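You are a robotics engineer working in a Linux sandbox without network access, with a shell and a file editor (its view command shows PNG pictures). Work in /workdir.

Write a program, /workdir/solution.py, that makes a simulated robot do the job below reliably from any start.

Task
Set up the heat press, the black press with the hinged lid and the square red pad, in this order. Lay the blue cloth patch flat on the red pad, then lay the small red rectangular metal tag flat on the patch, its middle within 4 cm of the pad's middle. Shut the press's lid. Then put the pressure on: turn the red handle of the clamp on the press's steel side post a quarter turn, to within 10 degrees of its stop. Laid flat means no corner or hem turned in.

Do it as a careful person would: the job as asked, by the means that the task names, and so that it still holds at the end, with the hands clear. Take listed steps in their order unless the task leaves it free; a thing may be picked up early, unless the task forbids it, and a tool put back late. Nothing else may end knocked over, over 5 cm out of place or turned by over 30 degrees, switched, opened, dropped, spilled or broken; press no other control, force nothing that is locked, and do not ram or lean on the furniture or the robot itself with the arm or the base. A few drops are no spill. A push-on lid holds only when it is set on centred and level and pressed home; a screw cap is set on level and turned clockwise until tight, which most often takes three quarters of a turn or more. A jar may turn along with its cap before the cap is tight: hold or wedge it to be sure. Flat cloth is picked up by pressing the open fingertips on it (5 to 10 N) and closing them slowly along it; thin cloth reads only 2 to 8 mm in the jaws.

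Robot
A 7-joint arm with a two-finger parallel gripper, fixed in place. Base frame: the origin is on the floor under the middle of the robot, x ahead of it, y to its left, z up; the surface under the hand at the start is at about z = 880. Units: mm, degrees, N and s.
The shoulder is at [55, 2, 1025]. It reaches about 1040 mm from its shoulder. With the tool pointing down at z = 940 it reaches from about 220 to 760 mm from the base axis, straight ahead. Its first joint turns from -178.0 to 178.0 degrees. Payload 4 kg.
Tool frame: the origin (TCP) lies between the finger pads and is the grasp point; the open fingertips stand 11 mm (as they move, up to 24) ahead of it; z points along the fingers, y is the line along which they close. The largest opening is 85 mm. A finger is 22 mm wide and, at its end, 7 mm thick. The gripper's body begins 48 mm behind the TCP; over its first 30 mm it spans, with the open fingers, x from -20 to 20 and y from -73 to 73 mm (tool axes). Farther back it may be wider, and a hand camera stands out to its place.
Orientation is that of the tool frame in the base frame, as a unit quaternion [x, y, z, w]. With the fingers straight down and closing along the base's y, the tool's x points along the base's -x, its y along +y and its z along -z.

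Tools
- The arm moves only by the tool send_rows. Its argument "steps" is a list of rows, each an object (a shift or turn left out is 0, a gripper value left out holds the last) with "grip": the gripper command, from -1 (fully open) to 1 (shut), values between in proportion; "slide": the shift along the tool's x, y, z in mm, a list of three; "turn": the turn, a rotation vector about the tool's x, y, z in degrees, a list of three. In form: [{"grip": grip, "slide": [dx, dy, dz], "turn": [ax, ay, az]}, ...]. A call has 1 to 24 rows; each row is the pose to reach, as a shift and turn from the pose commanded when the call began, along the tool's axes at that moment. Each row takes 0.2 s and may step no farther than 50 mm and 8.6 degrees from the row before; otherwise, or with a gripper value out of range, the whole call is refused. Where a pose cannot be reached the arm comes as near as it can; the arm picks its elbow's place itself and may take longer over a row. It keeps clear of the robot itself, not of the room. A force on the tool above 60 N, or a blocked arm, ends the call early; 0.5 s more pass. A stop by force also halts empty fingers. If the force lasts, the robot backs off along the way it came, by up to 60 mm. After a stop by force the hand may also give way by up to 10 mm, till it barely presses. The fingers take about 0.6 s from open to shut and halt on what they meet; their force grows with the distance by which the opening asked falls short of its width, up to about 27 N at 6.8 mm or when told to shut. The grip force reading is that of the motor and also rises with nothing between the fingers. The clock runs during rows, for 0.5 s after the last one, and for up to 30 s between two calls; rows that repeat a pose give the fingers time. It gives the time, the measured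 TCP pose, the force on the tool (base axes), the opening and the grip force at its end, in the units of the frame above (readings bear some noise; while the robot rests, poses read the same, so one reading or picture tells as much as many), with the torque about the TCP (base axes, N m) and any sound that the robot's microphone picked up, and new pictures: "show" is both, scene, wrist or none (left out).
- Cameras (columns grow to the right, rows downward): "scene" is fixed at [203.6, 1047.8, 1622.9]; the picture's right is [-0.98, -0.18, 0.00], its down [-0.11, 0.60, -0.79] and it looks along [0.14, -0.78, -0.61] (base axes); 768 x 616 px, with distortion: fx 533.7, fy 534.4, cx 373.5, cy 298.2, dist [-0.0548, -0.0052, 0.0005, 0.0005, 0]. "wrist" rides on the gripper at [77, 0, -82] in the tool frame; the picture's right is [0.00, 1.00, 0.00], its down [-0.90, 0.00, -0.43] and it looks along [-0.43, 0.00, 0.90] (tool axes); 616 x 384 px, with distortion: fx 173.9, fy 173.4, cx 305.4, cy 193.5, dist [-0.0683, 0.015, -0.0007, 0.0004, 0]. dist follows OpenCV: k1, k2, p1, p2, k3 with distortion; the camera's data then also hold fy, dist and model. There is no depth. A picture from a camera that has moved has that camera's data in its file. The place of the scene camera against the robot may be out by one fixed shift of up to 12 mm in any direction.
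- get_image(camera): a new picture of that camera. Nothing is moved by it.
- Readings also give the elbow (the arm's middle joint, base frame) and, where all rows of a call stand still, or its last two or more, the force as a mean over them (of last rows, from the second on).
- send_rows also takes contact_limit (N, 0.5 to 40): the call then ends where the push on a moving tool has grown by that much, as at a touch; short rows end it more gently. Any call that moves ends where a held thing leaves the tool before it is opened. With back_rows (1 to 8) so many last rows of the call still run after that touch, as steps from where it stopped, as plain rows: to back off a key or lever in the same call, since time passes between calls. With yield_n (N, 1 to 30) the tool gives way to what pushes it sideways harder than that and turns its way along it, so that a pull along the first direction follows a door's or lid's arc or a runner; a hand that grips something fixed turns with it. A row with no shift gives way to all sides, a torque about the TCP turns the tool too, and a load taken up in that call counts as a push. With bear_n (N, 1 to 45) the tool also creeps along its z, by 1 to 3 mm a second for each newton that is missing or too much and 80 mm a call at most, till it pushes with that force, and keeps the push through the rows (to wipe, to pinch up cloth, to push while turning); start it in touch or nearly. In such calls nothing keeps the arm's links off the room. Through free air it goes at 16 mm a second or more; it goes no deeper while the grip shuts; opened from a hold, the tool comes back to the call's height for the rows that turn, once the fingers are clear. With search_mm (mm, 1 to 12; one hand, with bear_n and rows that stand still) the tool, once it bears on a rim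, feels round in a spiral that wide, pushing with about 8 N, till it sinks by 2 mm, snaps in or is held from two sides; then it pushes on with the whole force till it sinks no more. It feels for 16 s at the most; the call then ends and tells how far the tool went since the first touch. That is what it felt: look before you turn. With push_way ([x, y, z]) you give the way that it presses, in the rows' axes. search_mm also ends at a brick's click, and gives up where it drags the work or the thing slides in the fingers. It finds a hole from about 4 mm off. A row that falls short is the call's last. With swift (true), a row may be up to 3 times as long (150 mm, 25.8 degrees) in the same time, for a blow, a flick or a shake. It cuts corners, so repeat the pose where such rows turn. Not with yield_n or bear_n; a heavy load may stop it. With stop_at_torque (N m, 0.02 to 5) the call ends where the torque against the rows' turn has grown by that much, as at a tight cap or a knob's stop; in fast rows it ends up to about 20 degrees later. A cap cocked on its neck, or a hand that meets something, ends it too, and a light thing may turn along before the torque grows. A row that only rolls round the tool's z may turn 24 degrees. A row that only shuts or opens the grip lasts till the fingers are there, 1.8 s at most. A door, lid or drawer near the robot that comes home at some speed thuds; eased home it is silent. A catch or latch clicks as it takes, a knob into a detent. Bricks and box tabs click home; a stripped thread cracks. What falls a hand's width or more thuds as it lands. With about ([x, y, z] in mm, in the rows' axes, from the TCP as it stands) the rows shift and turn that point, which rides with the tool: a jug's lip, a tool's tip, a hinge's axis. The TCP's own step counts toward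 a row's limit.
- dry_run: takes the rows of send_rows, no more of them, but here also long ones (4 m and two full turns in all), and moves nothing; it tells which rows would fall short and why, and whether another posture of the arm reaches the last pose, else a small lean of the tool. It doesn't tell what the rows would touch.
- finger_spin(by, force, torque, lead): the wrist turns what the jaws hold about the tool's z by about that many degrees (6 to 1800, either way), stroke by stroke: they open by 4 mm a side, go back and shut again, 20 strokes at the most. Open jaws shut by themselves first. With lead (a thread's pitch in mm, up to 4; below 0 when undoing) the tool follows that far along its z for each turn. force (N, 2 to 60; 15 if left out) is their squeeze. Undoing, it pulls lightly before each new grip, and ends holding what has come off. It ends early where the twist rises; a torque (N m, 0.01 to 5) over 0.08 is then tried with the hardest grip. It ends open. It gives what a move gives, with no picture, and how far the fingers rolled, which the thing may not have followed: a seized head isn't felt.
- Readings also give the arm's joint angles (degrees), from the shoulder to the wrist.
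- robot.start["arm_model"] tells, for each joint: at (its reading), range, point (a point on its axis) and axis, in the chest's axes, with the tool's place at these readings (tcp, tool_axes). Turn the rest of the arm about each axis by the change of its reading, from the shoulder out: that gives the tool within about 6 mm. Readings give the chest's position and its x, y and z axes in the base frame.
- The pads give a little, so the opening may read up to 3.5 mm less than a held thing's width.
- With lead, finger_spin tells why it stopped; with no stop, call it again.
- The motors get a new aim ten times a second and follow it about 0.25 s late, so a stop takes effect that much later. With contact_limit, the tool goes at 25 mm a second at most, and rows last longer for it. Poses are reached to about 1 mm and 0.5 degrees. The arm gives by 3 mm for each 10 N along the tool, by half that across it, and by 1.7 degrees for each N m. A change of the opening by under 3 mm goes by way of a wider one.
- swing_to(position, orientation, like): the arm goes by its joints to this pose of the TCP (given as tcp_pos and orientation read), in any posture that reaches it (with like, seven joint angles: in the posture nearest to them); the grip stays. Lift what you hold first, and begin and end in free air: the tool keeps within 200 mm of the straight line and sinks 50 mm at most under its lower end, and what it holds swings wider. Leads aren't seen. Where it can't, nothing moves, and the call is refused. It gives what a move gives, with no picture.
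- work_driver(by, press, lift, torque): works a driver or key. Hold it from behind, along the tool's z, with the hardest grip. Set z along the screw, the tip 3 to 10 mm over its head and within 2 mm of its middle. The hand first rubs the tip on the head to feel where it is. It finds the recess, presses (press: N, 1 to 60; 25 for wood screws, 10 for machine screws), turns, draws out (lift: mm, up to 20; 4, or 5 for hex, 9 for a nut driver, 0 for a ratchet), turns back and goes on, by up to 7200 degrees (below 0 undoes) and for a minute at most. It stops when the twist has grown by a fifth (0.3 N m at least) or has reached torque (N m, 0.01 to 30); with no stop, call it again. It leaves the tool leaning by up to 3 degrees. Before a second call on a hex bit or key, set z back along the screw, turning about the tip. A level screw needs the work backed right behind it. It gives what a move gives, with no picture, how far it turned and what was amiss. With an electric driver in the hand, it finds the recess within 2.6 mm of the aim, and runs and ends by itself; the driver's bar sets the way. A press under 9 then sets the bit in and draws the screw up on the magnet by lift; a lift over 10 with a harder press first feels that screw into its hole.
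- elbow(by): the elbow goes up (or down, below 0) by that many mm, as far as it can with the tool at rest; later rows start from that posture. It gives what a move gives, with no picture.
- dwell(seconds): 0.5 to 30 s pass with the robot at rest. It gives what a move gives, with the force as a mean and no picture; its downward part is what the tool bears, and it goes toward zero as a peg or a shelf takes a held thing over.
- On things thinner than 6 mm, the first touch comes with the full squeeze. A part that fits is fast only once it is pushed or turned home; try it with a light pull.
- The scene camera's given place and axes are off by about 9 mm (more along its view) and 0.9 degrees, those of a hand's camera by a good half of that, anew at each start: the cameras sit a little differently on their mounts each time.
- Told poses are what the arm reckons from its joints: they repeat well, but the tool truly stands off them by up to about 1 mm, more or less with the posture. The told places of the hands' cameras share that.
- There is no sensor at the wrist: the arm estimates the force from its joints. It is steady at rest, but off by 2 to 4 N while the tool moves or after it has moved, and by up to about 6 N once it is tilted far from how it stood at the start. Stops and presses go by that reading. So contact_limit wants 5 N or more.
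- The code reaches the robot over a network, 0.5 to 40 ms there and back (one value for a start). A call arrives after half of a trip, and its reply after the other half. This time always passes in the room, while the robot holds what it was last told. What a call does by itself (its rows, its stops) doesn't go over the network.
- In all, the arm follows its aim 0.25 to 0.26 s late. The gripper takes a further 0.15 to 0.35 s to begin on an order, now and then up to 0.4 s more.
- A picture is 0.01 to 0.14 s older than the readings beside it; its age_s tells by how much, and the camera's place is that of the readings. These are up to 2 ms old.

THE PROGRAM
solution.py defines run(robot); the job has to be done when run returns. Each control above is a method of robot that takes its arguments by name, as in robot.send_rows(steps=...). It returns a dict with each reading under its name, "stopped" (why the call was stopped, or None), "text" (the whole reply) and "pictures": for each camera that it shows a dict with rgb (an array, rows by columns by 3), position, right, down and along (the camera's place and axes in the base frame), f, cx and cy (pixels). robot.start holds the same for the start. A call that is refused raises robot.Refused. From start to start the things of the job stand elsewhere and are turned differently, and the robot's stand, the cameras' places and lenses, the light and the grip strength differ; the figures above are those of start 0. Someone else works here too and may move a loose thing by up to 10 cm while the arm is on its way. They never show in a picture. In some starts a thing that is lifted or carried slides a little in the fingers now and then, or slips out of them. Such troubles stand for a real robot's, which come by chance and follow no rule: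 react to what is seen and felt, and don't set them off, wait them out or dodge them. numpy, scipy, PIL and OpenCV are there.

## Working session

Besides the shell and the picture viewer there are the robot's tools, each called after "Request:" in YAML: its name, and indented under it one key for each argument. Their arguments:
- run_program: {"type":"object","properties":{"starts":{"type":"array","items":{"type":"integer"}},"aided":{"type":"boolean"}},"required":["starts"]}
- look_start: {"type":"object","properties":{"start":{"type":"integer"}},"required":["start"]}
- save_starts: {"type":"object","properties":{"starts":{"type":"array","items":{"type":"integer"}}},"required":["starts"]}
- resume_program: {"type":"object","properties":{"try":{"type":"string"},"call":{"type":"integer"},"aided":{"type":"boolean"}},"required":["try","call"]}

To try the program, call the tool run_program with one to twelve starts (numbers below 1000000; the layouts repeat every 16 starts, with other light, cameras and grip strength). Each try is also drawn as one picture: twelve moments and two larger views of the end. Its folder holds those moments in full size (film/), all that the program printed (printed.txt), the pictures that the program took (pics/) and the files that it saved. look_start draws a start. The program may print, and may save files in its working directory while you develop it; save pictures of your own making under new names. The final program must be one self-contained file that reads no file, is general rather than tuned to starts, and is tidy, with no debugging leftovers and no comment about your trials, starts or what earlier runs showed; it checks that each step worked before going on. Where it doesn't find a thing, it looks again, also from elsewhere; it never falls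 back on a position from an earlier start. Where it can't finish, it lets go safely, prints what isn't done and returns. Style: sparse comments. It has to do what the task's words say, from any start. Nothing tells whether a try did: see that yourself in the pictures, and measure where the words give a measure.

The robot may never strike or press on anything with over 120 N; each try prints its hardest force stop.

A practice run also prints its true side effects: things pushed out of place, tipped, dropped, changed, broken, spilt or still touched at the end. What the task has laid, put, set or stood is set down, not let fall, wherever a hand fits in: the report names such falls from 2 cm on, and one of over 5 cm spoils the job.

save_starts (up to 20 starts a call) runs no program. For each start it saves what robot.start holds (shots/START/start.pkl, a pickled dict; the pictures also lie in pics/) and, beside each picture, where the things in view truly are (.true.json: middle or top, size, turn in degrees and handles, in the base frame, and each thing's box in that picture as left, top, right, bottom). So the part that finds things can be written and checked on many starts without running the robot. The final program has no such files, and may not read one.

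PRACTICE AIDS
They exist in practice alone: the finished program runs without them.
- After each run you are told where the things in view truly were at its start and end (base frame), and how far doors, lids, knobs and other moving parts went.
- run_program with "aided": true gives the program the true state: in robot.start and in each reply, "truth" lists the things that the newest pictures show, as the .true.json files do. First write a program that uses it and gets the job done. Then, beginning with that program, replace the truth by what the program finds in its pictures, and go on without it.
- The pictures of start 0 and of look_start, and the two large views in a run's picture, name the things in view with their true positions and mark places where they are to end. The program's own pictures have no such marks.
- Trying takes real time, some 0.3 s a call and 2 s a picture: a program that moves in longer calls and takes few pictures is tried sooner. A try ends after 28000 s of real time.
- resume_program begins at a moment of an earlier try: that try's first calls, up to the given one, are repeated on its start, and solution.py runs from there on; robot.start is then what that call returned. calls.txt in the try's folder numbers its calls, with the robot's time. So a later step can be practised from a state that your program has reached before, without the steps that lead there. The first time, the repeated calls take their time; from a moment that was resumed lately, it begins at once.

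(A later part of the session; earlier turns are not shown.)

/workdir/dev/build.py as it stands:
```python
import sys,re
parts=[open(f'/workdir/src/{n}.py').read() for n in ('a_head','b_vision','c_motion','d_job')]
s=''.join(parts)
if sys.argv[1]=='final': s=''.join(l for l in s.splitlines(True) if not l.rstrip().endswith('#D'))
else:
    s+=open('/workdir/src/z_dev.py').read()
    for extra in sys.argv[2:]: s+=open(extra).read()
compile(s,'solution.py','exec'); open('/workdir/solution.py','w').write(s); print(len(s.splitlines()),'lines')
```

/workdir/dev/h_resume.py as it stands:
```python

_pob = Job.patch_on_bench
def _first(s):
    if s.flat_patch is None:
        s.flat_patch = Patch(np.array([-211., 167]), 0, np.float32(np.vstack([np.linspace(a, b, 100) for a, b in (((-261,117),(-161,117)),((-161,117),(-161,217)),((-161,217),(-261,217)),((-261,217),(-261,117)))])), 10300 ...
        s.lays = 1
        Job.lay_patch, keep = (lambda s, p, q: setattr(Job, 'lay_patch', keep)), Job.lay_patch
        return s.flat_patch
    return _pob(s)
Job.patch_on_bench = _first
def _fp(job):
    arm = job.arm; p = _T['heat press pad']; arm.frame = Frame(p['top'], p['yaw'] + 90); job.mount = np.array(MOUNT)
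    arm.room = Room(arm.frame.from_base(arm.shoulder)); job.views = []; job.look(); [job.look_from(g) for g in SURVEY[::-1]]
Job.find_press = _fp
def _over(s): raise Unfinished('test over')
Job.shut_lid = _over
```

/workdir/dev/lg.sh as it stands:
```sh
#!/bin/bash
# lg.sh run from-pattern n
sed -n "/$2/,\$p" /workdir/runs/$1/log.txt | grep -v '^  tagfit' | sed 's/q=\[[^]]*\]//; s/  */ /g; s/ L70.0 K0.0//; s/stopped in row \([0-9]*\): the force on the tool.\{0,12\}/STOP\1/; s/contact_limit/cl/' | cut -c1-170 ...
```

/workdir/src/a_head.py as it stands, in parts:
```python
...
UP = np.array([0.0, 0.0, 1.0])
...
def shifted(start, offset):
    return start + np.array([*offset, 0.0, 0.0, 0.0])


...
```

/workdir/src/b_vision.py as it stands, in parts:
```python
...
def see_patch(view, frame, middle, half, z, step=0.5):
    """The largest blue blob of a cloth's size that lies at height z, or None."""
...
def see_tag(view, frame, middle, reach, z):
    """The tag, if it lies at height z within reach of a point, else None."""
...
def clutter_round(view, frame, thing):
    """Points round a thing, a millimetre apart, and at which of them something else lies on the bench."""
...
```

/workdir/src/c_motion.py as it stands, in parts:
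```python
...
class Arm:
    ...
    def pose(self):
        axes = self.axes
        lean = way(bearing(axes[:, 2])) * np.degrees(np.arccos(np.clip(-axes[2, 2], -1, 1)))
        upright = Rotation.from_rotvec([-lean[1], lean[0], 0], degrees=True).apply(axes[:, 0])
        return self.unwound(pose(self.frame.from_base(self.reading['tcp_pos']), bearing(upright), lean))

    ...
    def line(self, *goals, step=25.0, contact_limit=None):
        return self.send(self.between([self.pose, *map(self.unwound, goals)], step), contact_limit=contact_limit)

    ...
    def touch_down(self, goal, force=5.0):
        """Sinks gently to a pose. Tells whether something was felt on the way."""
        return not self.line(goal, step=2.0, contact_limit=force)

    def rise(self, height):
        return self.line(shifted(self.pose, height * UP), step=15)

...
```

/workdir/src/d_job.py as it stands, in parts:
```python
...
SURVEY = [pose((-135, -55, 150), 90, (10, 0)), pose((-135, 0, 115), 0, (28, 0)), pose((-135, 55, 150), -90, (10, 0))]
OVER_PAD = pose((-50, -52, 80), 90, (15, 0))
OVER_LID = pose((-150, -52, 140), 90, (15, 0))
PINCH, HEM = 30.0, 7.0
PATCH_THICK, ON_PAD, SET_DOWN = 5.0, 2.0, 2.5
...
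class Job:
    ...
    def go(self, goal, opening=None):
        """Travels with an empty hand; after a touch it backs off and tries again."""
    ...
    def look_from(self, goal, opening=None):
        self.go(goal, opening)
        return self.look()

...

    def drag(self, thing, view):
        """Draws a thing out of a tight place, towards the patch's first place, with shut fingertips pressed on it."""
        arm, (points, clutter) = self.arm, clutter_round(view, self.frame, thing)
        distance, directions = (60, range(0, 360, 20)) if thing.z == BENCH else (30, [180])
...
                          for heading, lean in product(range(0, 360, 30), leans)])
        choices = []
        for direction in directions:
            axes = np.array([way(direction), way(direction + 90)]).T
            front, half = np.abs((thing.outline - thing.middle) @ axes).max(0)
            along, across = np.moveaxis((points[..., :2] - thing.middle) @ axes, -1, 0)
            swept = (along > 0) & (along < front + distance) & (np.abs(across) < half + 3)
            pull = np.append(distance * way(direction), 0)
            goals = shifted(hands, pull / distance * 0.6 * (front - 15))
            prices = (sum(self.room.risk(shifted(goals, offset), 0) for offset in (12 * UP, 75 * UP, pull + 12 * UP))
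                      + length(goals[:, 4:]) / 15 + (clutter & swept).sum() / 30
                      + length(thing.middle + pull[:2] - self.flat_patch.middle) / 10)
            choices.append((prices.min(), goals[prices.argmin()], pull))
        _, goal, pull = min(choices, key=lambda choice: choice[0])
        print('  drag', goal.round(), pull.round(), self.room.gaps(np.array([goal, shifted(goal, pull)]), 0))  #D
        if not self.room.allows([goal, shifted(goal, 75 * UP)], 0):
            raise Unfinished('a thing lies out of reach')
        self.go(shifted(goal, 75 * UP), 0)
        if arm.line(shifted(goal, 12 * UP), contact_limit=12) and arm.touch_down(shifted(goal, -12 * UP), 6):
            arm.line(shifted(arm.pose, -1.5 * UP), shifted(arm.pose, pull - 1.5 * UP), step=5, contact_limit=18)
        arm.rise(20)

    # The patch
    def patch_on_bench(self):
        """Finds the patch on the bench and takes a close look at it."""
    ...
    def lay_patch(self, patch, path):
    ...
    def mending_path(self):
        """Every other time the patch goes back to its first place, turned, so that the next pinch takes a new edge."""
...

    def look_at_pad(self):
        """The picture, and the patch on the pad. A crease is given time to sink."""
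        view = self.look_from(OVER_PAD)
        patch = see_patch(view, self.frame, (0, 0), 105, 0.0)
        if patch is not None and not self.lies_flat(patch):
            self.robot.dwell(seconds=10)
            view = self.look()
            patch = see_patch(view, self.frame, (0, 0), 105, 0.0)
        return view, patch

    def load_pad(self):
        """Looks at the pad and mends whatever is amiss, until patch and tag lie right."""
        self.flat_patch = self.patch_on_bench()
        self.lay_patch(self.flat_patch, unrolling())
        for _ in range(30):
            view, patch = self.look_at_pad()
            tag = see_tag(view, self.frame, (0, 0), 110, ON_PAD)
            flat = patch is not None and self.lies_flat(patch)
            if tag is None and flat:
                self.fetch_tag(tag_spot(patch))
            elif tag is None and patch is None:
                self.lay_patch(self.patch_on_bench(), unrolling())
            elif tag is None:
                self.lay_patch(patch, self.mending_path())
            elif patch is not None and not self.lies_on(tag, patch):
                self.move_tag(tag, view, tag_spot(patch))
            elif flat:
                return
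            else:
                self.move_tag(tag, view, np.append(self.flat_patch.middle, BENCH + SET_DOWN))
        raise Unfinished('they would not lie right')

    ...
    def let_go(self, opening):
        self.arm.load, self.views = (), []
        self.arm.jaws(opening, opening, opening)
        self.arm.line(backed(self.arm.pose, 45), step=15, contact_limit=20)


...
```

```bash
cd /workdir && python3 - <<'E'
p='src/d_job.py'; s=open(p).read()
def rep(a,b):
    global s
    assert s.count(a)==1,(s.count(a),a)
    s=s.replace(a,b)
a=s.index("    def look_at_pad"); b=s.index("    def load_pad")
s=s[:a]+s[b:]
rep('''            view, patch = self.look_at_pad()
            tag = see_tag(view, self.frame, (0, 0), 110, ON_PAD)
''','''            view = self.look_from(OVER_PAD)
            patch, tag = see_patch(view, self.frame, (0, 0), 105, 0.0), see_tag(view, self.frame, (0, 0), 110, ON_PAD)
''')
rep('''        self.flat_patch = self.patch_on_bench()
''','''        self.flat_patch, patted = self.patch_on_bench(), 0
''')
rep('''            elif tag is None:
                self.lay_patch(patch, self.mending_path())
''','''            elif tag is None and patted < self.lays:
                self.stroke(PAT, np.zeros(3))
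                patted = self.lays
            elif tag is None:
                self.lay_patch(patch, self.mending_path())
''')
rep('''OVER_LID =''','''PAT = pose((-24, 0, 25), 90, (12, 0))
OVER_LID =''')
rep('''        self.go(shifted(goal, 75 * UP), 0)
        if arm.line(shifted(goal, 12 * UP), contact_limit=12) and arm.touch_down(shifted(goal, -12 * UP), 6):
            arm.line(shifted(arm.pose, -1.5 * UP), shifted(arm.pose, pull - 1.5 * UP), step=5, contact_limit=18)
        arm.rise(20)
''','''        self.stroke(goal, pull)
''')
rep('''    def drag(self, thing, view):
        """Draws a thing out of a tight place, towards the patch's first place, with shut fingertips pressed on it."""
        arm, (points, clutter) = self.arm, clutter_round(view, self.frame, thing)
''','''    def stroke(self, goal, pull):
        """Presses lightly with the shut fingertips and draws them along."""
        arm = self.arm
        self.go(shifted(goal, 75 * UP), 0)
        if arm.line(shifted(goal, 12 * UP), contact_limit=12) and arm.touch_down(shifted(goal, -12 * UP), 6):
            arm.line(shifted(arm.pose, -1.5 * UP), shifted(arm.pose, pull - 1.5 * UP), step=5, contact_limit=18)
        arm.rise(25)
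        self.let_go(60)

    def drag(self, thing, view):
        """Draws a thing out of a tight place, towards the patch's first place."""
        points, clutter = clutter_round(view, self.frame, thing)
''')
open(p,'w').write(s)
E
grep -n '^\[2[0-4]\]' runs/019_start31/log.txt | cut -c1-50; sed -n 19,24p runs/019_start31/calls.txt | tr '\n' '|'; sed -n 24,30p runs/028_start23/calls.txt | tr '\n' '|'
cat > /tmp/h.py <<E
$(sed 's/MOUNT/[4.7,5.3,5.1,-0.2,0.3,-0.2] if p["top"][0] > 550 else [0.8,-4.7,3.8,0,0.1,0.3]/; s/\[job.look_from(g) for g in SURVEY\[::-1\]\]/job.look_from(SURVEY[0])/' dev/h_resume.py)
Job.fetch_tag = lambda s, spot: _over(s)
E
python3 dev/build.py dev /tmp/h.py
```

```text
36:[20] send_3  t=43 p=[ 597  230 1036] F=[ 1 -1  
37:[21] send_12  t=46 p=[565 230 994] F=[0 0 0] o=
38:[22] send_3  t=48 p=[566 230 994] F=[1 0 1] o=7
39:[23] send_3  t=49 p=[ 562  230 1039] F=[1 0 0] 
41:[24] send_2  t=50 p=[ 536  178 1030] F=[ 0  0 -
19 42.0 s send_rows|20 43.1 s send_rows|21 46.1 s send_rows|22 48.0 s send_rows|23 49.2 s send_rows|24 50.1 s send_rows|24 49.5 s send_rows|25 51.2 s send_rows|26 53.6 s send_rows|27 55.5 s send_rows|28 60.8 s swing_to|29 62.7 s send_rows|30 62.7 s get_image|1113 lines
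```

Request:
resume_program:
  try: "028_start23"
  call: 26
  aided: true

```text
start 23: the program ran to its end; ended at 75 s after 16 calls; force stops 0; side effects: none; picture: runs/029_start23/film.png
truly, at the start (base frame, mm): blue cloth patch middle [274.0, 397.0, 883.0], its own corners [[224.0, 451.0, 883.0], [224.0, 352.0, 886.0], [322.0, 344.0, 884.0], [322.0, 443.0, 885.0]], 100% lying open; heat press pad top [485.0, 230.0, 952.0], turned -90.0 degrees; red aluminium tag middle [428.0, 456.0, 881.0], turned -53.0 degrees; heat press lid middle [580.0, 230.0, 1102.0], turned to 70.0 degrees (shut 0.0, open 70.0); heat press clamp lever middle [426.0, 69.0, 1014.0], turned to 0.0 degrees (shut 0.0, open 90.0); heat press clamp sleeve middle [430.0, 114.0, 1024.0], slid to -0.0 (shut 0.0, open 10.0); scrap granulator lid middle [524.0, -160.0, 1106.0], turned to -0.0 degrees (shut 0.0, open 100.0); scrap granulator front roller middle [517.0, -160.0, 1033.0], turned to -0.0 degrees (shut 0.0, open 360.0); swarf brush middle [400.0, 30.0, 897.0], turned -90.0 degrees; scrap granulator rear roller middle [542.0, -160.0, 1033.0], turned to -0.0 degrees (shut 0.0, open 360.0); heat press power switch middle [367.0, 145.0, 915.0], turned to -0.0 degrees (shut 0.0, open 24.0); red failed print middle [290.0, -125.0, 893.0], turned -88.0 degrees; yellow failed print middle [290.0, -175.0, 893.0], turned -87.0 degrees; scrap granulator flake box middle [521.0, -160.0, 915.0], slid to 0.0 (shut 0.0, open 100.0); heat press heat dial middle [362.0, 210.0, 917.0], turned to 0.0 degrees (shut 0.0, open 240.0); failed prints tray middle [290.0, -200.0, 889.0], turned -90.0 degrees
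truly, at the end (base frame, mm): blue cloth patch middle [480.0, 229.0, 955.0], its own corners [[438.0, 290.0, 955.0], [424.0, 191.0, 957.0], [520.0, 169.0, 956.0], [534.0, 268.0, 957.0]], 100% lying open; heat press pad top [485.0, 230.0, 952.0], turned -90.0 degrees; red aluminium tag middle [428.0, 456.0, 881.0], turned -53.0 degrees; heat press lid middle [580.0, 230.0, 1102.0], turned to 70.0 degrees (shut 0.0, open 70.0); heat press clamp lever middle [426.0, 69.0, 1014.0], turned to 0.0 degrees (shut 0.0, open 90.0); heat press clamp sleeve middle [430.0, 114.0, 1024.0], slid to -0.0 (shut 0.0, open 10.0); heat press power switch middle [367.0, 145.0, 915.0], turned to -0.0 degrees (shut 0.0, open 24.0); heat press heat dial middle [362.0, 210.0, 917.0], turned to 0.0 degrees (shut 0.0, open 240.0); heat press middle [510.0, 227.0, 967.0], turned -90.0 degrees; swarf brush middle [400.0, 30.0, 897.0], turned -90.0 degrees; white cloth patch middle [274.0, 267.0, 883.0], its own corners [[224.0, 321.0, 884.0], [224.0, 222.0, 883.0], [322.0, 214.0, 883.0], [323.0, 313.0, 883.0]], 100% lying open; heat press cord middle [712.0, 199.0, 900.0]; heat press plug middle [758.0, 180.0, 980.0], turned -90.0 degrees; scrap granulator front roller middle [517.0, -160.0, 1033.0], turned to -0.0 degrees (shut 0.0, open 360.0); scrap granulator lid middle [524.0, -160.0, 1106.0], turned to -0.0 degrees (shut 0.0, open 100.0); scrap granulator rear roller middle [542.0, -160.0, 1033.0], turned to -0.0 degrees (shut 0.0, open 360.0)
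truly, parts that move: heat press lid turns from 0 (shut) to 70 (open) degrees: 70 at the start, 70 to 70 on the way, 70 at the end; heat press clamp lever turns from 0 (shut) to 90 (open) degrees: 0 at the start, 0 to 0 on the way, 0 at the end; heat press clamp sleeve slides from 0 (shut) to 10 (open) mm: -0 at the start, -0 to -0 on the way, -0 at the end; scrap granulator lid turns from 0 (shut) to 100 (open) degrees: -0 at the start, -0 to -0 on the way, -0 at the end; scrap granulator front roller turns from 0 (shut) to 360 (open) degrees: -0 at the start, -0 to -0 on the way, -0 at the end; scrap granulator rear roller turns from 0 (shut) to 360 (open) degrees: -0 at the start, -0 to -0 on the way, -0 at the end; heat press power switch turns from 0 (shut) to 24 (open) degrees: -0 at the start, -0 to -0 on the way, -0 at the end; scrap granulator flake box slides from 0 (shut) to 100 (open) mm: 0 at the start, 0 to 0 on the way, 0 at the end
Not done: lay the patch and the tag; shut the lid; turn the clamp (test over).
SUM end C[-5,-1,3]1.0 T[-57,226,-71]y-53t0 L70.0 K0.0 cpu 1
```

```bash
cd /workdir && dev/lg.sh 029_start23 '.' 40 | sed 's/ T\[.*//' | cut -c1-120
```

```text
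[1] pic wrist C[-2,-2,8]0.87
travel [-135. -55. 150. 90. 10. 0.] 4 gap,spare [53, 148]
[2] send_4 t=55 p=[ 350 174 1102] F=[-1 -1 -1] o=69.9 
[3] pic wrist 
travel [-50. -52. 80. 90. 15. 0.] 4 gap,spare [31, 166]
[4] send_4 t=57 p=[ 435 179 1032] F=[ 0 -1 2] o=69.9 
[5] pic wrist 
 patch [ 2.3 -2.9] 8836.375 [122. 138.5] ref 10300 [134. 145.]
travel [-24. 0. 100. 90. 12. 0.] 2 gap,spare [33, 184]
[6] send_2 t=59 p=[ 461 230 1052] F=[-1 -2 -1] o=0.0 
[7] send_3 {'cl': 12} t=62 p=[461 230 989] F=[ 0 -2 1] o=0.0 C[-5,-1,3]1.0
[8] send_13 {'cl': 6} t=64 p=[462 230 980] F=[0 0 3] o=0.0 STOP9
[9] send_1 {'cl': 18} t=65 p=[462 230 979] F=[ 0 -1 4] o=0.0 
[10] send_2 t=66 p=[ 461 230 1002] F=[ 0 -1 0] o=0.0 
[11] send_3 t=68 p=[ 461 230 1002] F=[-1 -1 0] o=60.0 
[12] send_3 {'cl': 20} t=70 p=[ 452 230 1046] F=[ 0 0 -1] o=60.0 
travel [-50. -52. 80. 90. 15. 0.] 2 gap,spare [31, 179]
[13] send_2 t=71 p=[ 435 178 1032] F=[0 0 0] o=60.0 
[14] pic wrist 
 patch [-4.2 -1.3] 10437.75 [136.2 146.7] ref 10300 [134. 145.]
[15] send_3 t=73 p=[ 435 178 1032] F=[0 0 0] o=60.0 
[16] send_3 {'cl': 20} t=75 p=[ 423 178 1075] F=[ 0 -1 0] o=60.0 
Not done: lay the patch and the tag; shut the lid; turn the clamp (test over).
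SUM end C[-5,-1,3]1.0
```

Request:
resume_program:
  try: "019_start31"
  call: 23
  aided: true

```text
start 31: the program ran to its end; ended at 70 s after 16 calls; force stops 0; side effects: none; picture: runs/030_start31/film.png
truly, at the start (base frame, mm): blue cloth patch middle [374.0, 397.0, 883.0], its own corners [[324.0, 451.0, 883.0], [324.0, 352.0, 886.0], [422.0, 344.0, 884.0], [422.0, 443.0, 885.0]], 100% lying open; heat press pad top [585.0, 230.0, 952.0], turned -90.0 degrees; red aluminium tag middle [458.0, 669.0, 881.0], turned -129.0 degrees; heat press lid middle [680.0, 230.0, 1102.0], turned to 70.0 degrees (shut 0.0, open 70.0); heat press clamp lever middle [526.0, 69.0, 1014.0], turned to 0.0 degrees (shut 0.0, open 90.0); heat press clamp sleeve middle [530.0, 114.0, 1024.0], slid to -0.0 (shut 0.0, open 10.0); red failed print middle [390.0, -125.0, 893.0], turned -88.0 degrees; swarf brush middle [500.0, 30.0, 897.0], turned -90.0 degrees; yellow failed print middle [390.0, -175.0, 893.0], turned -87.0 degrees; heat press power switch middle [467.0, 145.0, 915.0], turned to -0.0 degrees (shut 0.0, open 24.0); scrap granulator lid middle [624.0, -160.0, 1106.0], turned to -0.0 degrees (shut 0.0, open 100.0); failed prints tray middle [390.0, -200.0, 889.0], turned -90.0 degrees; green failed print middle [390.0, -225.0, 893.0], turned -91.0 degrees; heat press heat dial middle [462.0, 210.0, 917.0], turned to 0.0 degrees (shut 0.0, open 240.0); white failed print middle [390.0, -275.0, 893.0], turned -96.0 degrees; scrap granulator flake box middle [621.0, -160.0, 915.0], slid to 0.0 (shut 0.0, open 100.0)
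truly, at the end (base frame, mm): blue cloth patch middle [580.0, 227.0, 955.0], its own corners [[540.0, 290.0, 955.0], [523.0, 192.0, 958.0], [618.0, 166.0, 955.0], [636.0, 264.0, 957.0]], 100% lying open; heat press pad top [585.0, 230.0, 952.0], turned -90.0 degrees; heat press lid middle [680.0, 230.0, 1102.0], turned to 70.0 degrees (shut 0.0, open 70.0); heat press clamp lever middle [526.0, 69.0, 1014.0], turned to 0.0 degrees (shut 0.0, open 90.0); heat press clamp sleeve middle [530.0, 114.0, 1024.0], slid to -0.0 (shut 0.0, open 10.0); heat press power switch middle [467.0, 145.0, 915.0], turned to -0.0 degrees (shut 0.0, open 24.0); heat press heat dial middle [462.0, 210.0, 917.0], turned to 0.0 degrees (shut 0.0, open 240.0); heat press middle [610.0, 227.0, 967.0], turned -90.0 degrees; swarf brush middle [500.0, 30.0, 897.0], turned -90.0 degrees; white cloth patch middle [374.0, 267.0, 883.0], its own corners [[324.0, 321.0, 884.0], [324.0, 222.0, 883.0], [422.0, 214.0, 883.0], [423.0, 313.0, 883.0]], 100% lying open; heat press cord middle [812.0, 199.0, 900.0]; heat press plug middle [858.0, 180.0, 980.0], turned -90.0 degrees; scrap granulator lid middle [624.0, -160.0, 1106.0], turned to -0.0 degrees (shut 0.0, open 100.0); scrap granulator flake box middle [621.0, -160.0, 915.0], slid to 0.0 (shut 0.0, open 100.0); badge press lever middle [586.0, 560.0, 1146.0], turned to -0.0 degrees (shut 0.0, open 80.0); badge press ram middle [590.0, 600.0, 1036.0], slid to -0.0 (shut 0.0, open 43.0)
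truly, parts that move: heat press lid turns from 0 (shut) to 70 (open) degrees: 70 at the start, 70 to 70 on the way, 70 at the end; heat press clamp lever turns from 0 (shut) to 90 (open) degrees: 0 at the start, 0 to 0 on the way, 0 at the end; heat press clamp sleeve slides from 0 (shut) to 10 (open) mm: -0 at the start, -0 to -0 on the way, -0 at the end; heat press power switch turns from 0 (shut) to 24 (open) degrees: -0 at the start, -0 to -0 on the way, -0 at the end; scrap granulator lid turns from 0 (shut) to 100 (open) degrees: -0 at the start, -0 to -0 on the way, -0 at the end; heat press heat dial turns from 0 (shut) to 240 (open) degrees: 0 at the start, 0 to 0 on the way, 0 at the end; scrap granulator flake box slides from 0 (shut) to 100 (open) mm: 0 at the start, 0 to 0 on the way, 0 at the end; badge press lever turns from 0 (shut) to 80 (open) degrees: -0 at the start, -0 to -0 on the way, -0 at the end
Not done: lay the patch and the tag; shut the lid; turn the clamp (test over).
SUM end C[-5,-3,3]1.0 T[-127,439,-71]y-129t0 L70.0 K0.0 cpu 1
```

```bash
cd /workdir && python3 - <<'E'
p='src/d_job.py'; s=open(p).read()
def rep(a,b):
    global s
    assert s.count(a)==1,(s.count(a),a)
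    s=s.replace(a,b)
rep('''        arm.rise(25)
        self.let_go(60)
''','''        arm.rise(25)
''')
rep("step=15, contact_limit=20)","step=15, contact_limit=15)")
open(p,'w').write(s)
E
python3 dev/build.py final; awk 'length>120{print FILENAME": "FNR": "length}' solution.py; python3 -m pyflakes solution.py 2>&1 | head; grep -n 'print(' solution.py; sed -n '/^# The job/,/# The lid and the clamp/p' solution.py
```

```text
1025 lines
solution.py: 748: 121
solution.py: 847: 124
python3.13: No module named pyflakes
1023:            print(f'Not done: {"; ".join(name for name, _ in steps[index:])} ({reason}).')
1025:    print('The press is set up.')
# The job

Grasp = namedtuple('Grasp', 'pose opening span lean offset')

HOME = pose((-200, -55, 200), 90)
SURVEY = [pose((-135, -55, 150), 90, (10, 0)), pose((-135, 0, 115), 0, (28, 0)), pose((-135, 55, 150), -90, (10, 0))]
OVER_PAD = pose((-50, -52, 80), 90, (15, 0))
PAT = pose((-24, 0, 25), 90, (12, 0))
OVER_LID = pose((-150, -52, 140), 90, (15, 0))
PINCH, HEM = 30.0, 7.0
PATCH_THICK, ON_PAD, SET_DOWN = 5.0, 2.0, 2.5
SHUT_TIP = np.array([0.0, 0.0, 24.0])


def tip_at(point, heading, lean, tip):
    """The pose that puts a point of the hand (tool frame) at a point of the room."""
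    goal = pose(point, heading, lean)
    return shifted(goal, -tool_axes(goal) @ tip)


def backed(goal, distance):
    return shifted(goal, -distance * tool_axes(goal)[:, 2])


def unrolling(spot=(0.0, 0.0, 0.0), heading=90.0):
    """Poses that hang the patch over a spot and draw it backwards while sinking, so that it unrolls."""
    ahead = way(heading - 90)
    return np.array([tip_at(spot + np.append(along * ahead, z), heading, lean * ahead, SHUT_TIP)
                     for along, z, lean in ((-18, 100, 25), (24, 65, 30), (6, 40, 20), (-19, 19, 4))])


def tag_spot(patch):
    """Where the tag goes: near the middles of both patch and pad."""
    return np.append(patch.middle * (1 - 6 / max(length(patch.middle), 6)), PATCH_THICK + SET_DOWN)


def lid_pose(angle):
    return backed(pose(HINGE + turn('y', angle) @ BAR, 90, (20 + 25 * angle / LID_OPEN, 0)), 3)


def clamp_pose(angle):
    return pose(clamp_grip(angle) + 6 * UP, 90 - angle)


class Job:
    def __init__(self, robot):
        self.robot, self.mount = robot, np.zeros(6)
        self.arm = Arm(robot, Frame((0, 0, robot.start['tcp_pos'][2] - 249 - BENCH), 0.0))
        self.views = [View(picture, name == 'wrist') for name, picture in robot.start['pictures'].items()]
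        self.flat_patch, self.lays, self.missed = None, 0, []

    @property
    def frame(self):
        return self.arm.frame

    @property
    def room(self):
        return self.arm.room

    def look(self, camera='wrist'):
        picture = self.robot.get_image(camera=camera)['pictures'][camera]
        view = View(picture, True, self.mount) if camera == 'wrist' else View(picture, False)
        if view.on_hand and self.room:
            self.room.learn(view, self.frame)
        self.views.append(view)
        return view

    def go(self, goal, opening=None):
        """Travels with an empty hand; after a touch it backs off and tries again."""
        for _ in range(3):
            if self.arm.twisted:
                self.arm.travel(HOME)
                self.arm.swing(HOME)
            if self.arm.travel(goal, opening):
                return
            self.arm.retrace()
        raise Unfinished('the way was blocked')

    def look_from(self, goal, opening=None):
        self.go(goal, opening)
        return self.look()

    def look_at(self, point, z, height=150.0):
        """A picture from above a point, from the safest pose near at hand that has it in view."""
        here, choices = self.arm.pose, []
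        for heading, back, aside, lean in product(range(0, 360, 30), (35, 85), (0, 50, 100), (0, 15, 30)):
            place = point - back * way(heading) - (aside, 0)
            outward = way(bearing(place - self.room.shoulder[:2]))
            goal = self.arm.unwound(pose((*place, z + height), heading, lean * outward))
            u, v, depth = (np.append(point, z) - goal[:3]) @ tool_axes(goal) - (77, 0, -82)
            if -0.42 < u / depth < 0.15:
                choices.append((goal, abs(goal[3] - here[3]) / 60 + abs(v) / 40 + lean / 30))
        goals, prices = map(np.array, zip(*choices))
        return self.look_from(goals[np.argmin(prices + self.room.risk(goals, self.arm.opening))])

    def sweep(self):
        """Pictures of the pad and of the bench on both sides of the press."""
        yield self.look('scene')
        yield self.look_from(SURVEY[0])
        for v in (120, 260, 400, -60, -200, -340):
            goal = pose((-210, v, 170), 90 * np.sign(v), (0, 20 * v / 400))
            if self.room.risk(goal, self.arm.opening)[0] < 10:
                yield self.look_from(goal)
        yield from map(self.look_from, SURVEY[1:])

    def find_press(self):
        arm, pad_z = self.arm, self.frame.origin[2]
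        frame, start = spot_press(self.views, pad_z), arm.pose
        for side in (40, -40):
            if frame is None:
                place = 310 * way(bearing(start[:2]) + side)
                arm.line(pose((*place, start[2] + 80), start[3] + side), contact_limit=15)
                frame = spot_press([self.look(), self.look('scene')], pad_z)
        if frame is None:
            raise Unfinished('the press was not found')
        arm.frame = frame
        start = arm.pose
        if start[0] > -160:
            arm.line(pose((HOME[0], start[1], HOME[2]), start[3], start[4:]))
        arm.swing(HOME)
        for shift in (0, -25, 25):
            arm.frame = spot_press([self.look()], pad_z) or arm.frame
            arm.room = Room(self.frame.from_base(arm.shoulder))
            views = [self.look_from(shifted(goal, (-abs(shift), shift, 0))) for goal in SURVEY[::-1]]
            frame = fit_press(views, self.frame)
            if frame and max(clamp_shows(views, frame, 0, 6)) > 0.7:
                break
        else:
            raise Unfinished('the press could not be measured')
        arm.frame, self.mount = frame, views[0].mount
        arm.room = Room(frame.from_base(arm.shoulder))
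        for view in self.views:
            if view.on_hand:
                view.mount = self.mount
                arm.room.learn(view, frame)

    def stroke(self, goal, pull):
        """Presses lightly with the shut fingertips and draws them along."""
        arm = self.arm
        self.go(shifted(goal, 75 * UP), 0)
        if arm.line(shifted(goal, 12 * UP), contact_limit=12) and arm.touch_down(shifted(goal, -12 * UP), 6):
            arm.line(shifted(arm.pose, -1.5 * UP), shifted(arm.pose, pull - 1.5 * UP), step=5, contact_limit=18)
        arm.rise(25)

    def drag(self, thing, view):
        """Draws a thing out of a tight place, towards the patch's first place."""
        points, clutter = clutter_round(view, self.frame, thing)
        distance, directions = (60, range(0, 360, 20)) if thing.z == BENCH else (30, [180])
        leans = [np.zeros(2)] + [lean * way(side) for lean, side in product((15, 30, 45), range(0, 360, 45))]
        hands = np.array([tip_at((*(thing.middle + lean / 5), thing.z + 2), heading, lean, SHUT_TIP)
                          for heading, lean in product(range(0, 360, 30), leans)])
        choices = []
        for direction in directions:
            axes = np.array([way(direction), way(direction + 90)]).T
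            front, half = np.abs((thing.outline - thing.middle) @ axes).max(0)
            along, across = np.moveaxis((points[..., :2] - thing.middle) @ axes, -1, 0)
            swept = (along > 0) & (along < front + distance) & (np.abs(across) < half + 3)
            pull = np.append(distance * way(direction), 0)
            goals = shifted(hands, pull / distance * 0.6 * (front - 15))
            prices = (sum(self.room.risk(shifted(goals, offset), 0) for offset in (12 * UP, 75 * UP, pull + 12 * UP))
                      + length(goals[:, 4:]) / 15 + (clutter & swept).sum() / 30
                      + length(thing.middle + pull[:2] - self.flat_patch.middle) / 10)
            choices.append((prices.min(), goals[prices.argmin()], pull))
        _, goal, pull = min(choices, key=lambda choice: choice[0])
        if not self.room.allows([goal, shifted(goal, 75 * UP)], 0):
            raise Unfinished('a thing lies out of reach')
        self.stroke(goal, pull)

    # The patch

    def patch_on_bench(self):
        """Finds the patch on the bench and takes a close look at it."""
        for view in chain(self.views[::-1][:6], self.sweep()):
            rough = see_patch(view, self.frame, (0, 0), 700, BENCH, 2.0)
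            for _ in range(2):
                if rough is not None:
                    patch = see_patch(self.look_at(rough.middle, BENCH, 110), self.frame, rough.middle, 190, BENCH)
                    if patch is not None and length(patch.middle - rough.middle) < 30:
                        return patch
                    rough = patch
        raise Unfinished('the blue patch was not found')

    def lies_flat(self, patch):
        return (patch.area > 0.95 * self.flat_patch.area and (patch.diagonals > self.flat_patch.diagonals - 6).all()
                and length(patch.middle) < 38 and np.abs(patch.outline).max() < PAD_HALF - 2)

    def pinch_pose(self, patch, heading):
        """Fingertips on the cloth just inside an edge, closing square to it, near that heading. None if none is safe."""
        choices = []
        for inward in patch.yaw + np.arange(0, 360, 90):
            offsets = patch.outline - patch.middle
            depth = -(offsets[np.abs(offsets @ way(inward + 90)) < 11] @ way(inward)).min()
            place = patch.middle - (depth - HEM - PINCH / 2) * way(inward)
            goal = self.arm.unwound(pose((*place, patch.z + 3 + tip_length(PINCH)), inward + 90))
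            above = [shifted(goal, 15 * UP), shifted(goal, 75 * UP)]
            if self.room.allows([goal, *above], PINCH):
                choices.append((self.room.risk(above, PINCH).sum() + abs(wrap(goal[3] - heading)) / 15, goal))
        return min(choices, key=lambda choice: choice[0])[1] if choices else None

    def reach_patch(self, patch):
        """Brings the fingertips just over the cloth, following it if it is moved. None if it is lost."""
        view, goal = self.views[-1], self.pinch_pose(patch, 90)
        for _ in range(4):
            if goal is None:
                self.drag(patch, view)
                return None
            view = self.look_from(shifted(goal, 75 * UP), PINCH)
            patch = see_patch(view, self.frame, patch.middle, 150, patch.z)
            if patch is None:
                return None
            planned, goal = goal, self.pinch_pose(patch, goal[3])
            if goal is not None and length(goal[:3] - planned[:3]) < 6:
                self.arm.line(shifted(goal, 10 * UP), contact_limit=15 if over_press(goal, 70) else None)
                return goal if still_there(self.look(), self.frame, patch, is_blue) else None
        return None

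    def pick_patch(self, patch):
        arm, goal = self.arm, self.reach_patch(patch)
        if goal is None or not arm.touch_down(shifted(goal, -12 * UP), 6):
            return False
        arm.jaws(PINCH, PINCH, *np.linspace(PINCH, 0, 10), 0, 0, bear_n=7)
        here = arm.pose
        lean = (25 * over_press(here), 0)
        arm.line(pose(here[:3] + (*(25 * way(here[3] - 90)), 90), here[3], lean), step=15)
        return arm.opening > 1.2

    def lay_patch(self, patch, path):
        arm = self.arm
        if self.pick_patch(patch):
            arm.load, self.lays = [(0, 0, 45, 30), (0, 0, 65, 30)], self.lays + 1
            laid = arm.travel(path[0], step=26) and arm.line(path[1]) and arm.line(*path[2:], step=5)
            if not laid and arm.opening > 1.2:
                self.lower_load()
        self.let_go(70)

    def mending_path(self):
        """Every other time the patch goes back to its first place, turned, so that the next pinch takes a new edge."""
        home, pinch = self.flat_patch.middle, self.pinch_pose(self.flat_patch, 90)
        if self.lays % 3 != 2 or pinch is None or see_tag(self.look_at(home, BENCH), self.frame, home, 85, BENCH):
            return unrolling()
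        paths = [unrolling(np.append(home, BENCH), pinch[3] + angle) for angle in (90, -90, 180)]
        return min((path for path in paths if self.room.allows(path, 70)),
                   key=lambda path: self.room.risk(path, 70).sum(), default=unrolling())

    # The tag

    def find_tag(self):
        """Finds the tag, on the bench or on the pad, and takes a close look at it."""
        for view in chain(self.views[::-1][:2], self.sweep()):
            for rough in spot_tags(view, self.frame)[:3]:
                if length(rough - self.room.shoulder[:2]) < 950 and not self.hides(view, rough):
                    close = self.look_at(rough, BENCH)
                    tag = see_tag(close, self.frame, rough, 130, BENCH)
                    if tag is not None:
                        return tag, close
            if over_press(self.frame.from_base(view.camera()[0]), 45):
                tag = see_tag(view, self.frame, (0, 0), 110, ON_PAD)
                if tag is not None:
                    return tag, view
        raise Unfinished('the red tag was not found')

    def hides(self, view, point):
        """Whether the press, whose pad, switch and handle are red too, is in the line of sight."""
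        eye, point = self.frame.from_base(view.camera()[0]), np.append(point, BENCH)
        ray = point + np.linspace(0, 1, 200)[:, None] * (eye - point)
        return (box_distance(ray, BODY_BOXES).min() < 2
                or box_distance(ray - POST, CLAMP_BOXES).min() < (5 if view.on_hand else 30))

    def setting_pose(self, grasp, spot):
        """The cheapest pose that sets the held tag down level at a spot, and its price."""
        goals = np.array([self.arm.unwound(tip_at(spot, heading, grasp.lean * way(heading), grasp.offset))
                          for heading in range(0, 360, 15)])
        prices = np.abs(goals[:, 3] - grasp.pose[3]) / 90
        for height in (15, 45):
            prices += self.room.risk(shifted(goals, height * UP), grasp.opening)
        return goals[prices.argmin()], prices.min()

    def plan_grasp(self, tag, view, spot):
        """The hand leans about its closing line, so that a corner of each finger reaches down beside the tag.

        None if no grasp is safe."""
        points, clutter = clutter_round(view, self.frame, tag)
        offsets, raised = points[..., :2] - tag.middle, is_blue(view.sample(self.frame.to_base(points))[0])
        choices = []
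        for quarter, lean, side, gap in product(range(4), (14, 19, 24, 29, 35), (1, -1), (7, 4)):
            heading, span = tag.yaw + 90 * quarter, (TAG_WIDTH, TAG_LENGTH)[quarter % 2]
            misses = sum(length(tag.middle - old[:2]) < 45 and abs(wrap(heading - old[3], 180)) < 45 for old in self.missed)
            for shift in (0,) if quarter % 2 else (0, -10, 10):
                corner = np.array([-8 * side, 0, tip_length(span)])
                place = np.append(tag.middle + shift * way(heading), tag.z + 1)
                goal = self.arm.unwound(tip_at(place, heading, lean * side * way(heading), corner))
                if misses > 2 or not self.room.allows([goal, backed(goal, 85)], span + 2 * gap):
                    continue
                along, across = (offsets @ way(heading) - shift) * side, offsets @ way(heading + 90)
                under = (along > -9) & (along < 21) & (np.abs(np.abs(across) - (span + gap + 11) / 2) < (gap + 11) / 2)
                uneven = abs(np.mean((raised * np.sign(across))[under & (along < 5)]))
                price = (self.room.risk([shifted(goal, 12 * UP), backed(goal, 85)], span + 2 * gap).sum()
                         + 8 * misses + 20 * uneven + (clutter & under).sum() / 6
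                         + (lean / 14) ** 2 + quarter % 2 + abs(shift) / 8 + 4 / gap)
                offset = (np.append(tag.middle, tag.z + 1) - goal[:3]) @ tool_axes(goal)
                choices.append((price, Grasp(goal, span + 2 * gap, span, lean * side, offset)))
        best = (np.inf, None)
        for price, grasp in sorted(choices, key=lambda choice: choice[0]):
            if price < best[0]:
                goal, setting = self.setting_pose(grasp, spot)
                if price + setting < best[0] and self.room.allows([goal, shifted(goal, 20 * UP)], grasp.opening):
                    best = (price + setting, grasp)
        return best[1]

    def reach_tag(self, tag, view, spot):
        """Brings the open fingers just over the tag, following it if it is moved. None if it is lost."""
        arm = self.arm
        for _ in range(4):
            grasp = self.plan_grasp(tag, view, spot)
            if grasp is None:
                self.missed = []
                self.drag(tag, view)
                return None
            view = self.look_from(backed(grasp.pose, 85), grasp.opening)
            planned, tag = tag, see_tag(view, self.frame, tag.middle, 115, tag.z)
            if tag is None:
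                return None
            turned = wrap(tag.yaw - planned.yaw, 180)
            if length(tag.middle - planned.middle) < 6 and abs(turned) < 6:
                heading = grasp.pose[3] + turned
                goal = tip_at((*tag.middle, tag.z + 1), heading, grasp.lean * way(heading), grasp.offset)
                path = [backed(shifted(goal, 9 * UP), distance) for distance in (45, 15, 0)]
                tight = self.room.gaps(np.array(path), grasp.opening)[0].min() < 10
                if not arm.line(*path[1:], step=15, contact_limit=12 if tight else None):
                    self.missed.append(goal)
                    return None
                return grasp._replace(pose=goal) if still_there(self.look(), self.frame, tag, is_red) else None
        return None

    def pick_tag(self, tag, view, spot):
        arm, grasp = self.arm, self.reach_tag(tag, view, spot)
        if grasp is None:
            return None
        if arm.touch_down(shifted(grasp.pose, -12 * UP)):
            if grasp.span == TAG_WIDTH and tag.z == BENCH:
                arm.rise(-1.5)
            arm.jaws(grasp.span + 2, grasp.span - 5, grasp.span - 12)
            felt = (arm.pose[2] - grasp.pose[2]) * UP
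            if self.holds(grasp.span) and arm.rise(32) and self.holds(grasp.span):
                return grasp._replace(offset=grasp.offset - felt @ tool_axes(grasp.pose))
        self.missed.append(grasp.pose)
        return None

    def holds(self, width):
        return abs(self.arm.opening - width + 1) < 4

    def move_tag(self, tag, view, spot):
        """Picks the tag up and sets it down at a spot. Tells whether it got as far as the press."""
        arm, grasp = self.arm, self.pick_tag(tag, view, spot)
        if grasp is not None:
            goal = self.setting_pose(grasp, spot)[0]
            arm.load = [(*(grasp.offset - (0, 0, 12)), 26)]
            if arm.travel(shifted(goal, 20 * UP), step=24, low=True) and arm.line(shifted(goal, 8 * UP), step=10):
                arm.touch_down(goal)
            elif self.holds(grasp.span):
                self.lower_load()
        arrived = grasp is not None and over_press(arm.pose)
        self.let_go(min(max(arm.opening + 12, 42), 74))
        return arrived

    def fetch_tag(self, spot):
        for _ in range(12):
            if self.move_tag(*self.find_tag(), spot):
                return
            self.arm.line(backed(self.arm.pose, 40), contact_limit=15)
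            self.look()
        raise Unfinished('the red tag could not be picked up')

    @staticmethod
    def lies_on(tag, patch):
        hull = cv2.convexHull(patch.outline)
        return length(tag.middle) < 33 and all(cv2.pointPolygonTest(hull, tuple(c), True) > 2 for c in tag.outline)

    def load_pad(self):
        """Looks at the pad and mends whatever is amiss, until patch and tag lie right."""
        self.flat_patch, patted = self.patch_on_bench(), 0
        self.lay_patch(self.flat_patch, unrolling())
        for _ in range(30):
            view = self.look_from(OVER_PAD)
            patch, tag = see_patch(view, self.frame, (0, 0), 105, 0.0), see_tag(view, self.frame, (0, 0), 110, ON_PAD)
            flat = patch is not None and self.lies_flat(patch)
            if tag is None and flat:
                self.fetch_tag(tag_spot(patch))
            elif tag is None and patch is None:
                self.lay_patch(self.patch_on_bench(), unrolling())
            elif tag is None and patted < self.lays:
                self.stroke(PAT, np.zeros(3))
                patted = self.lays
            elif tag is None:
                self.lay_patch(patch, self.mending_path())
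            elif patch is not None and not self.lies_on(tag, patch):
                self.move_tag(tag, view, tag_spot(patch))
            elif flat:
                return
            else:
                self.move_tag(tag, view, np.append(self.flat_patch.middle, BENCH + SET_DOWN))
        raise Unfinished('they would not lie right')

    # The lid and the clamp
```

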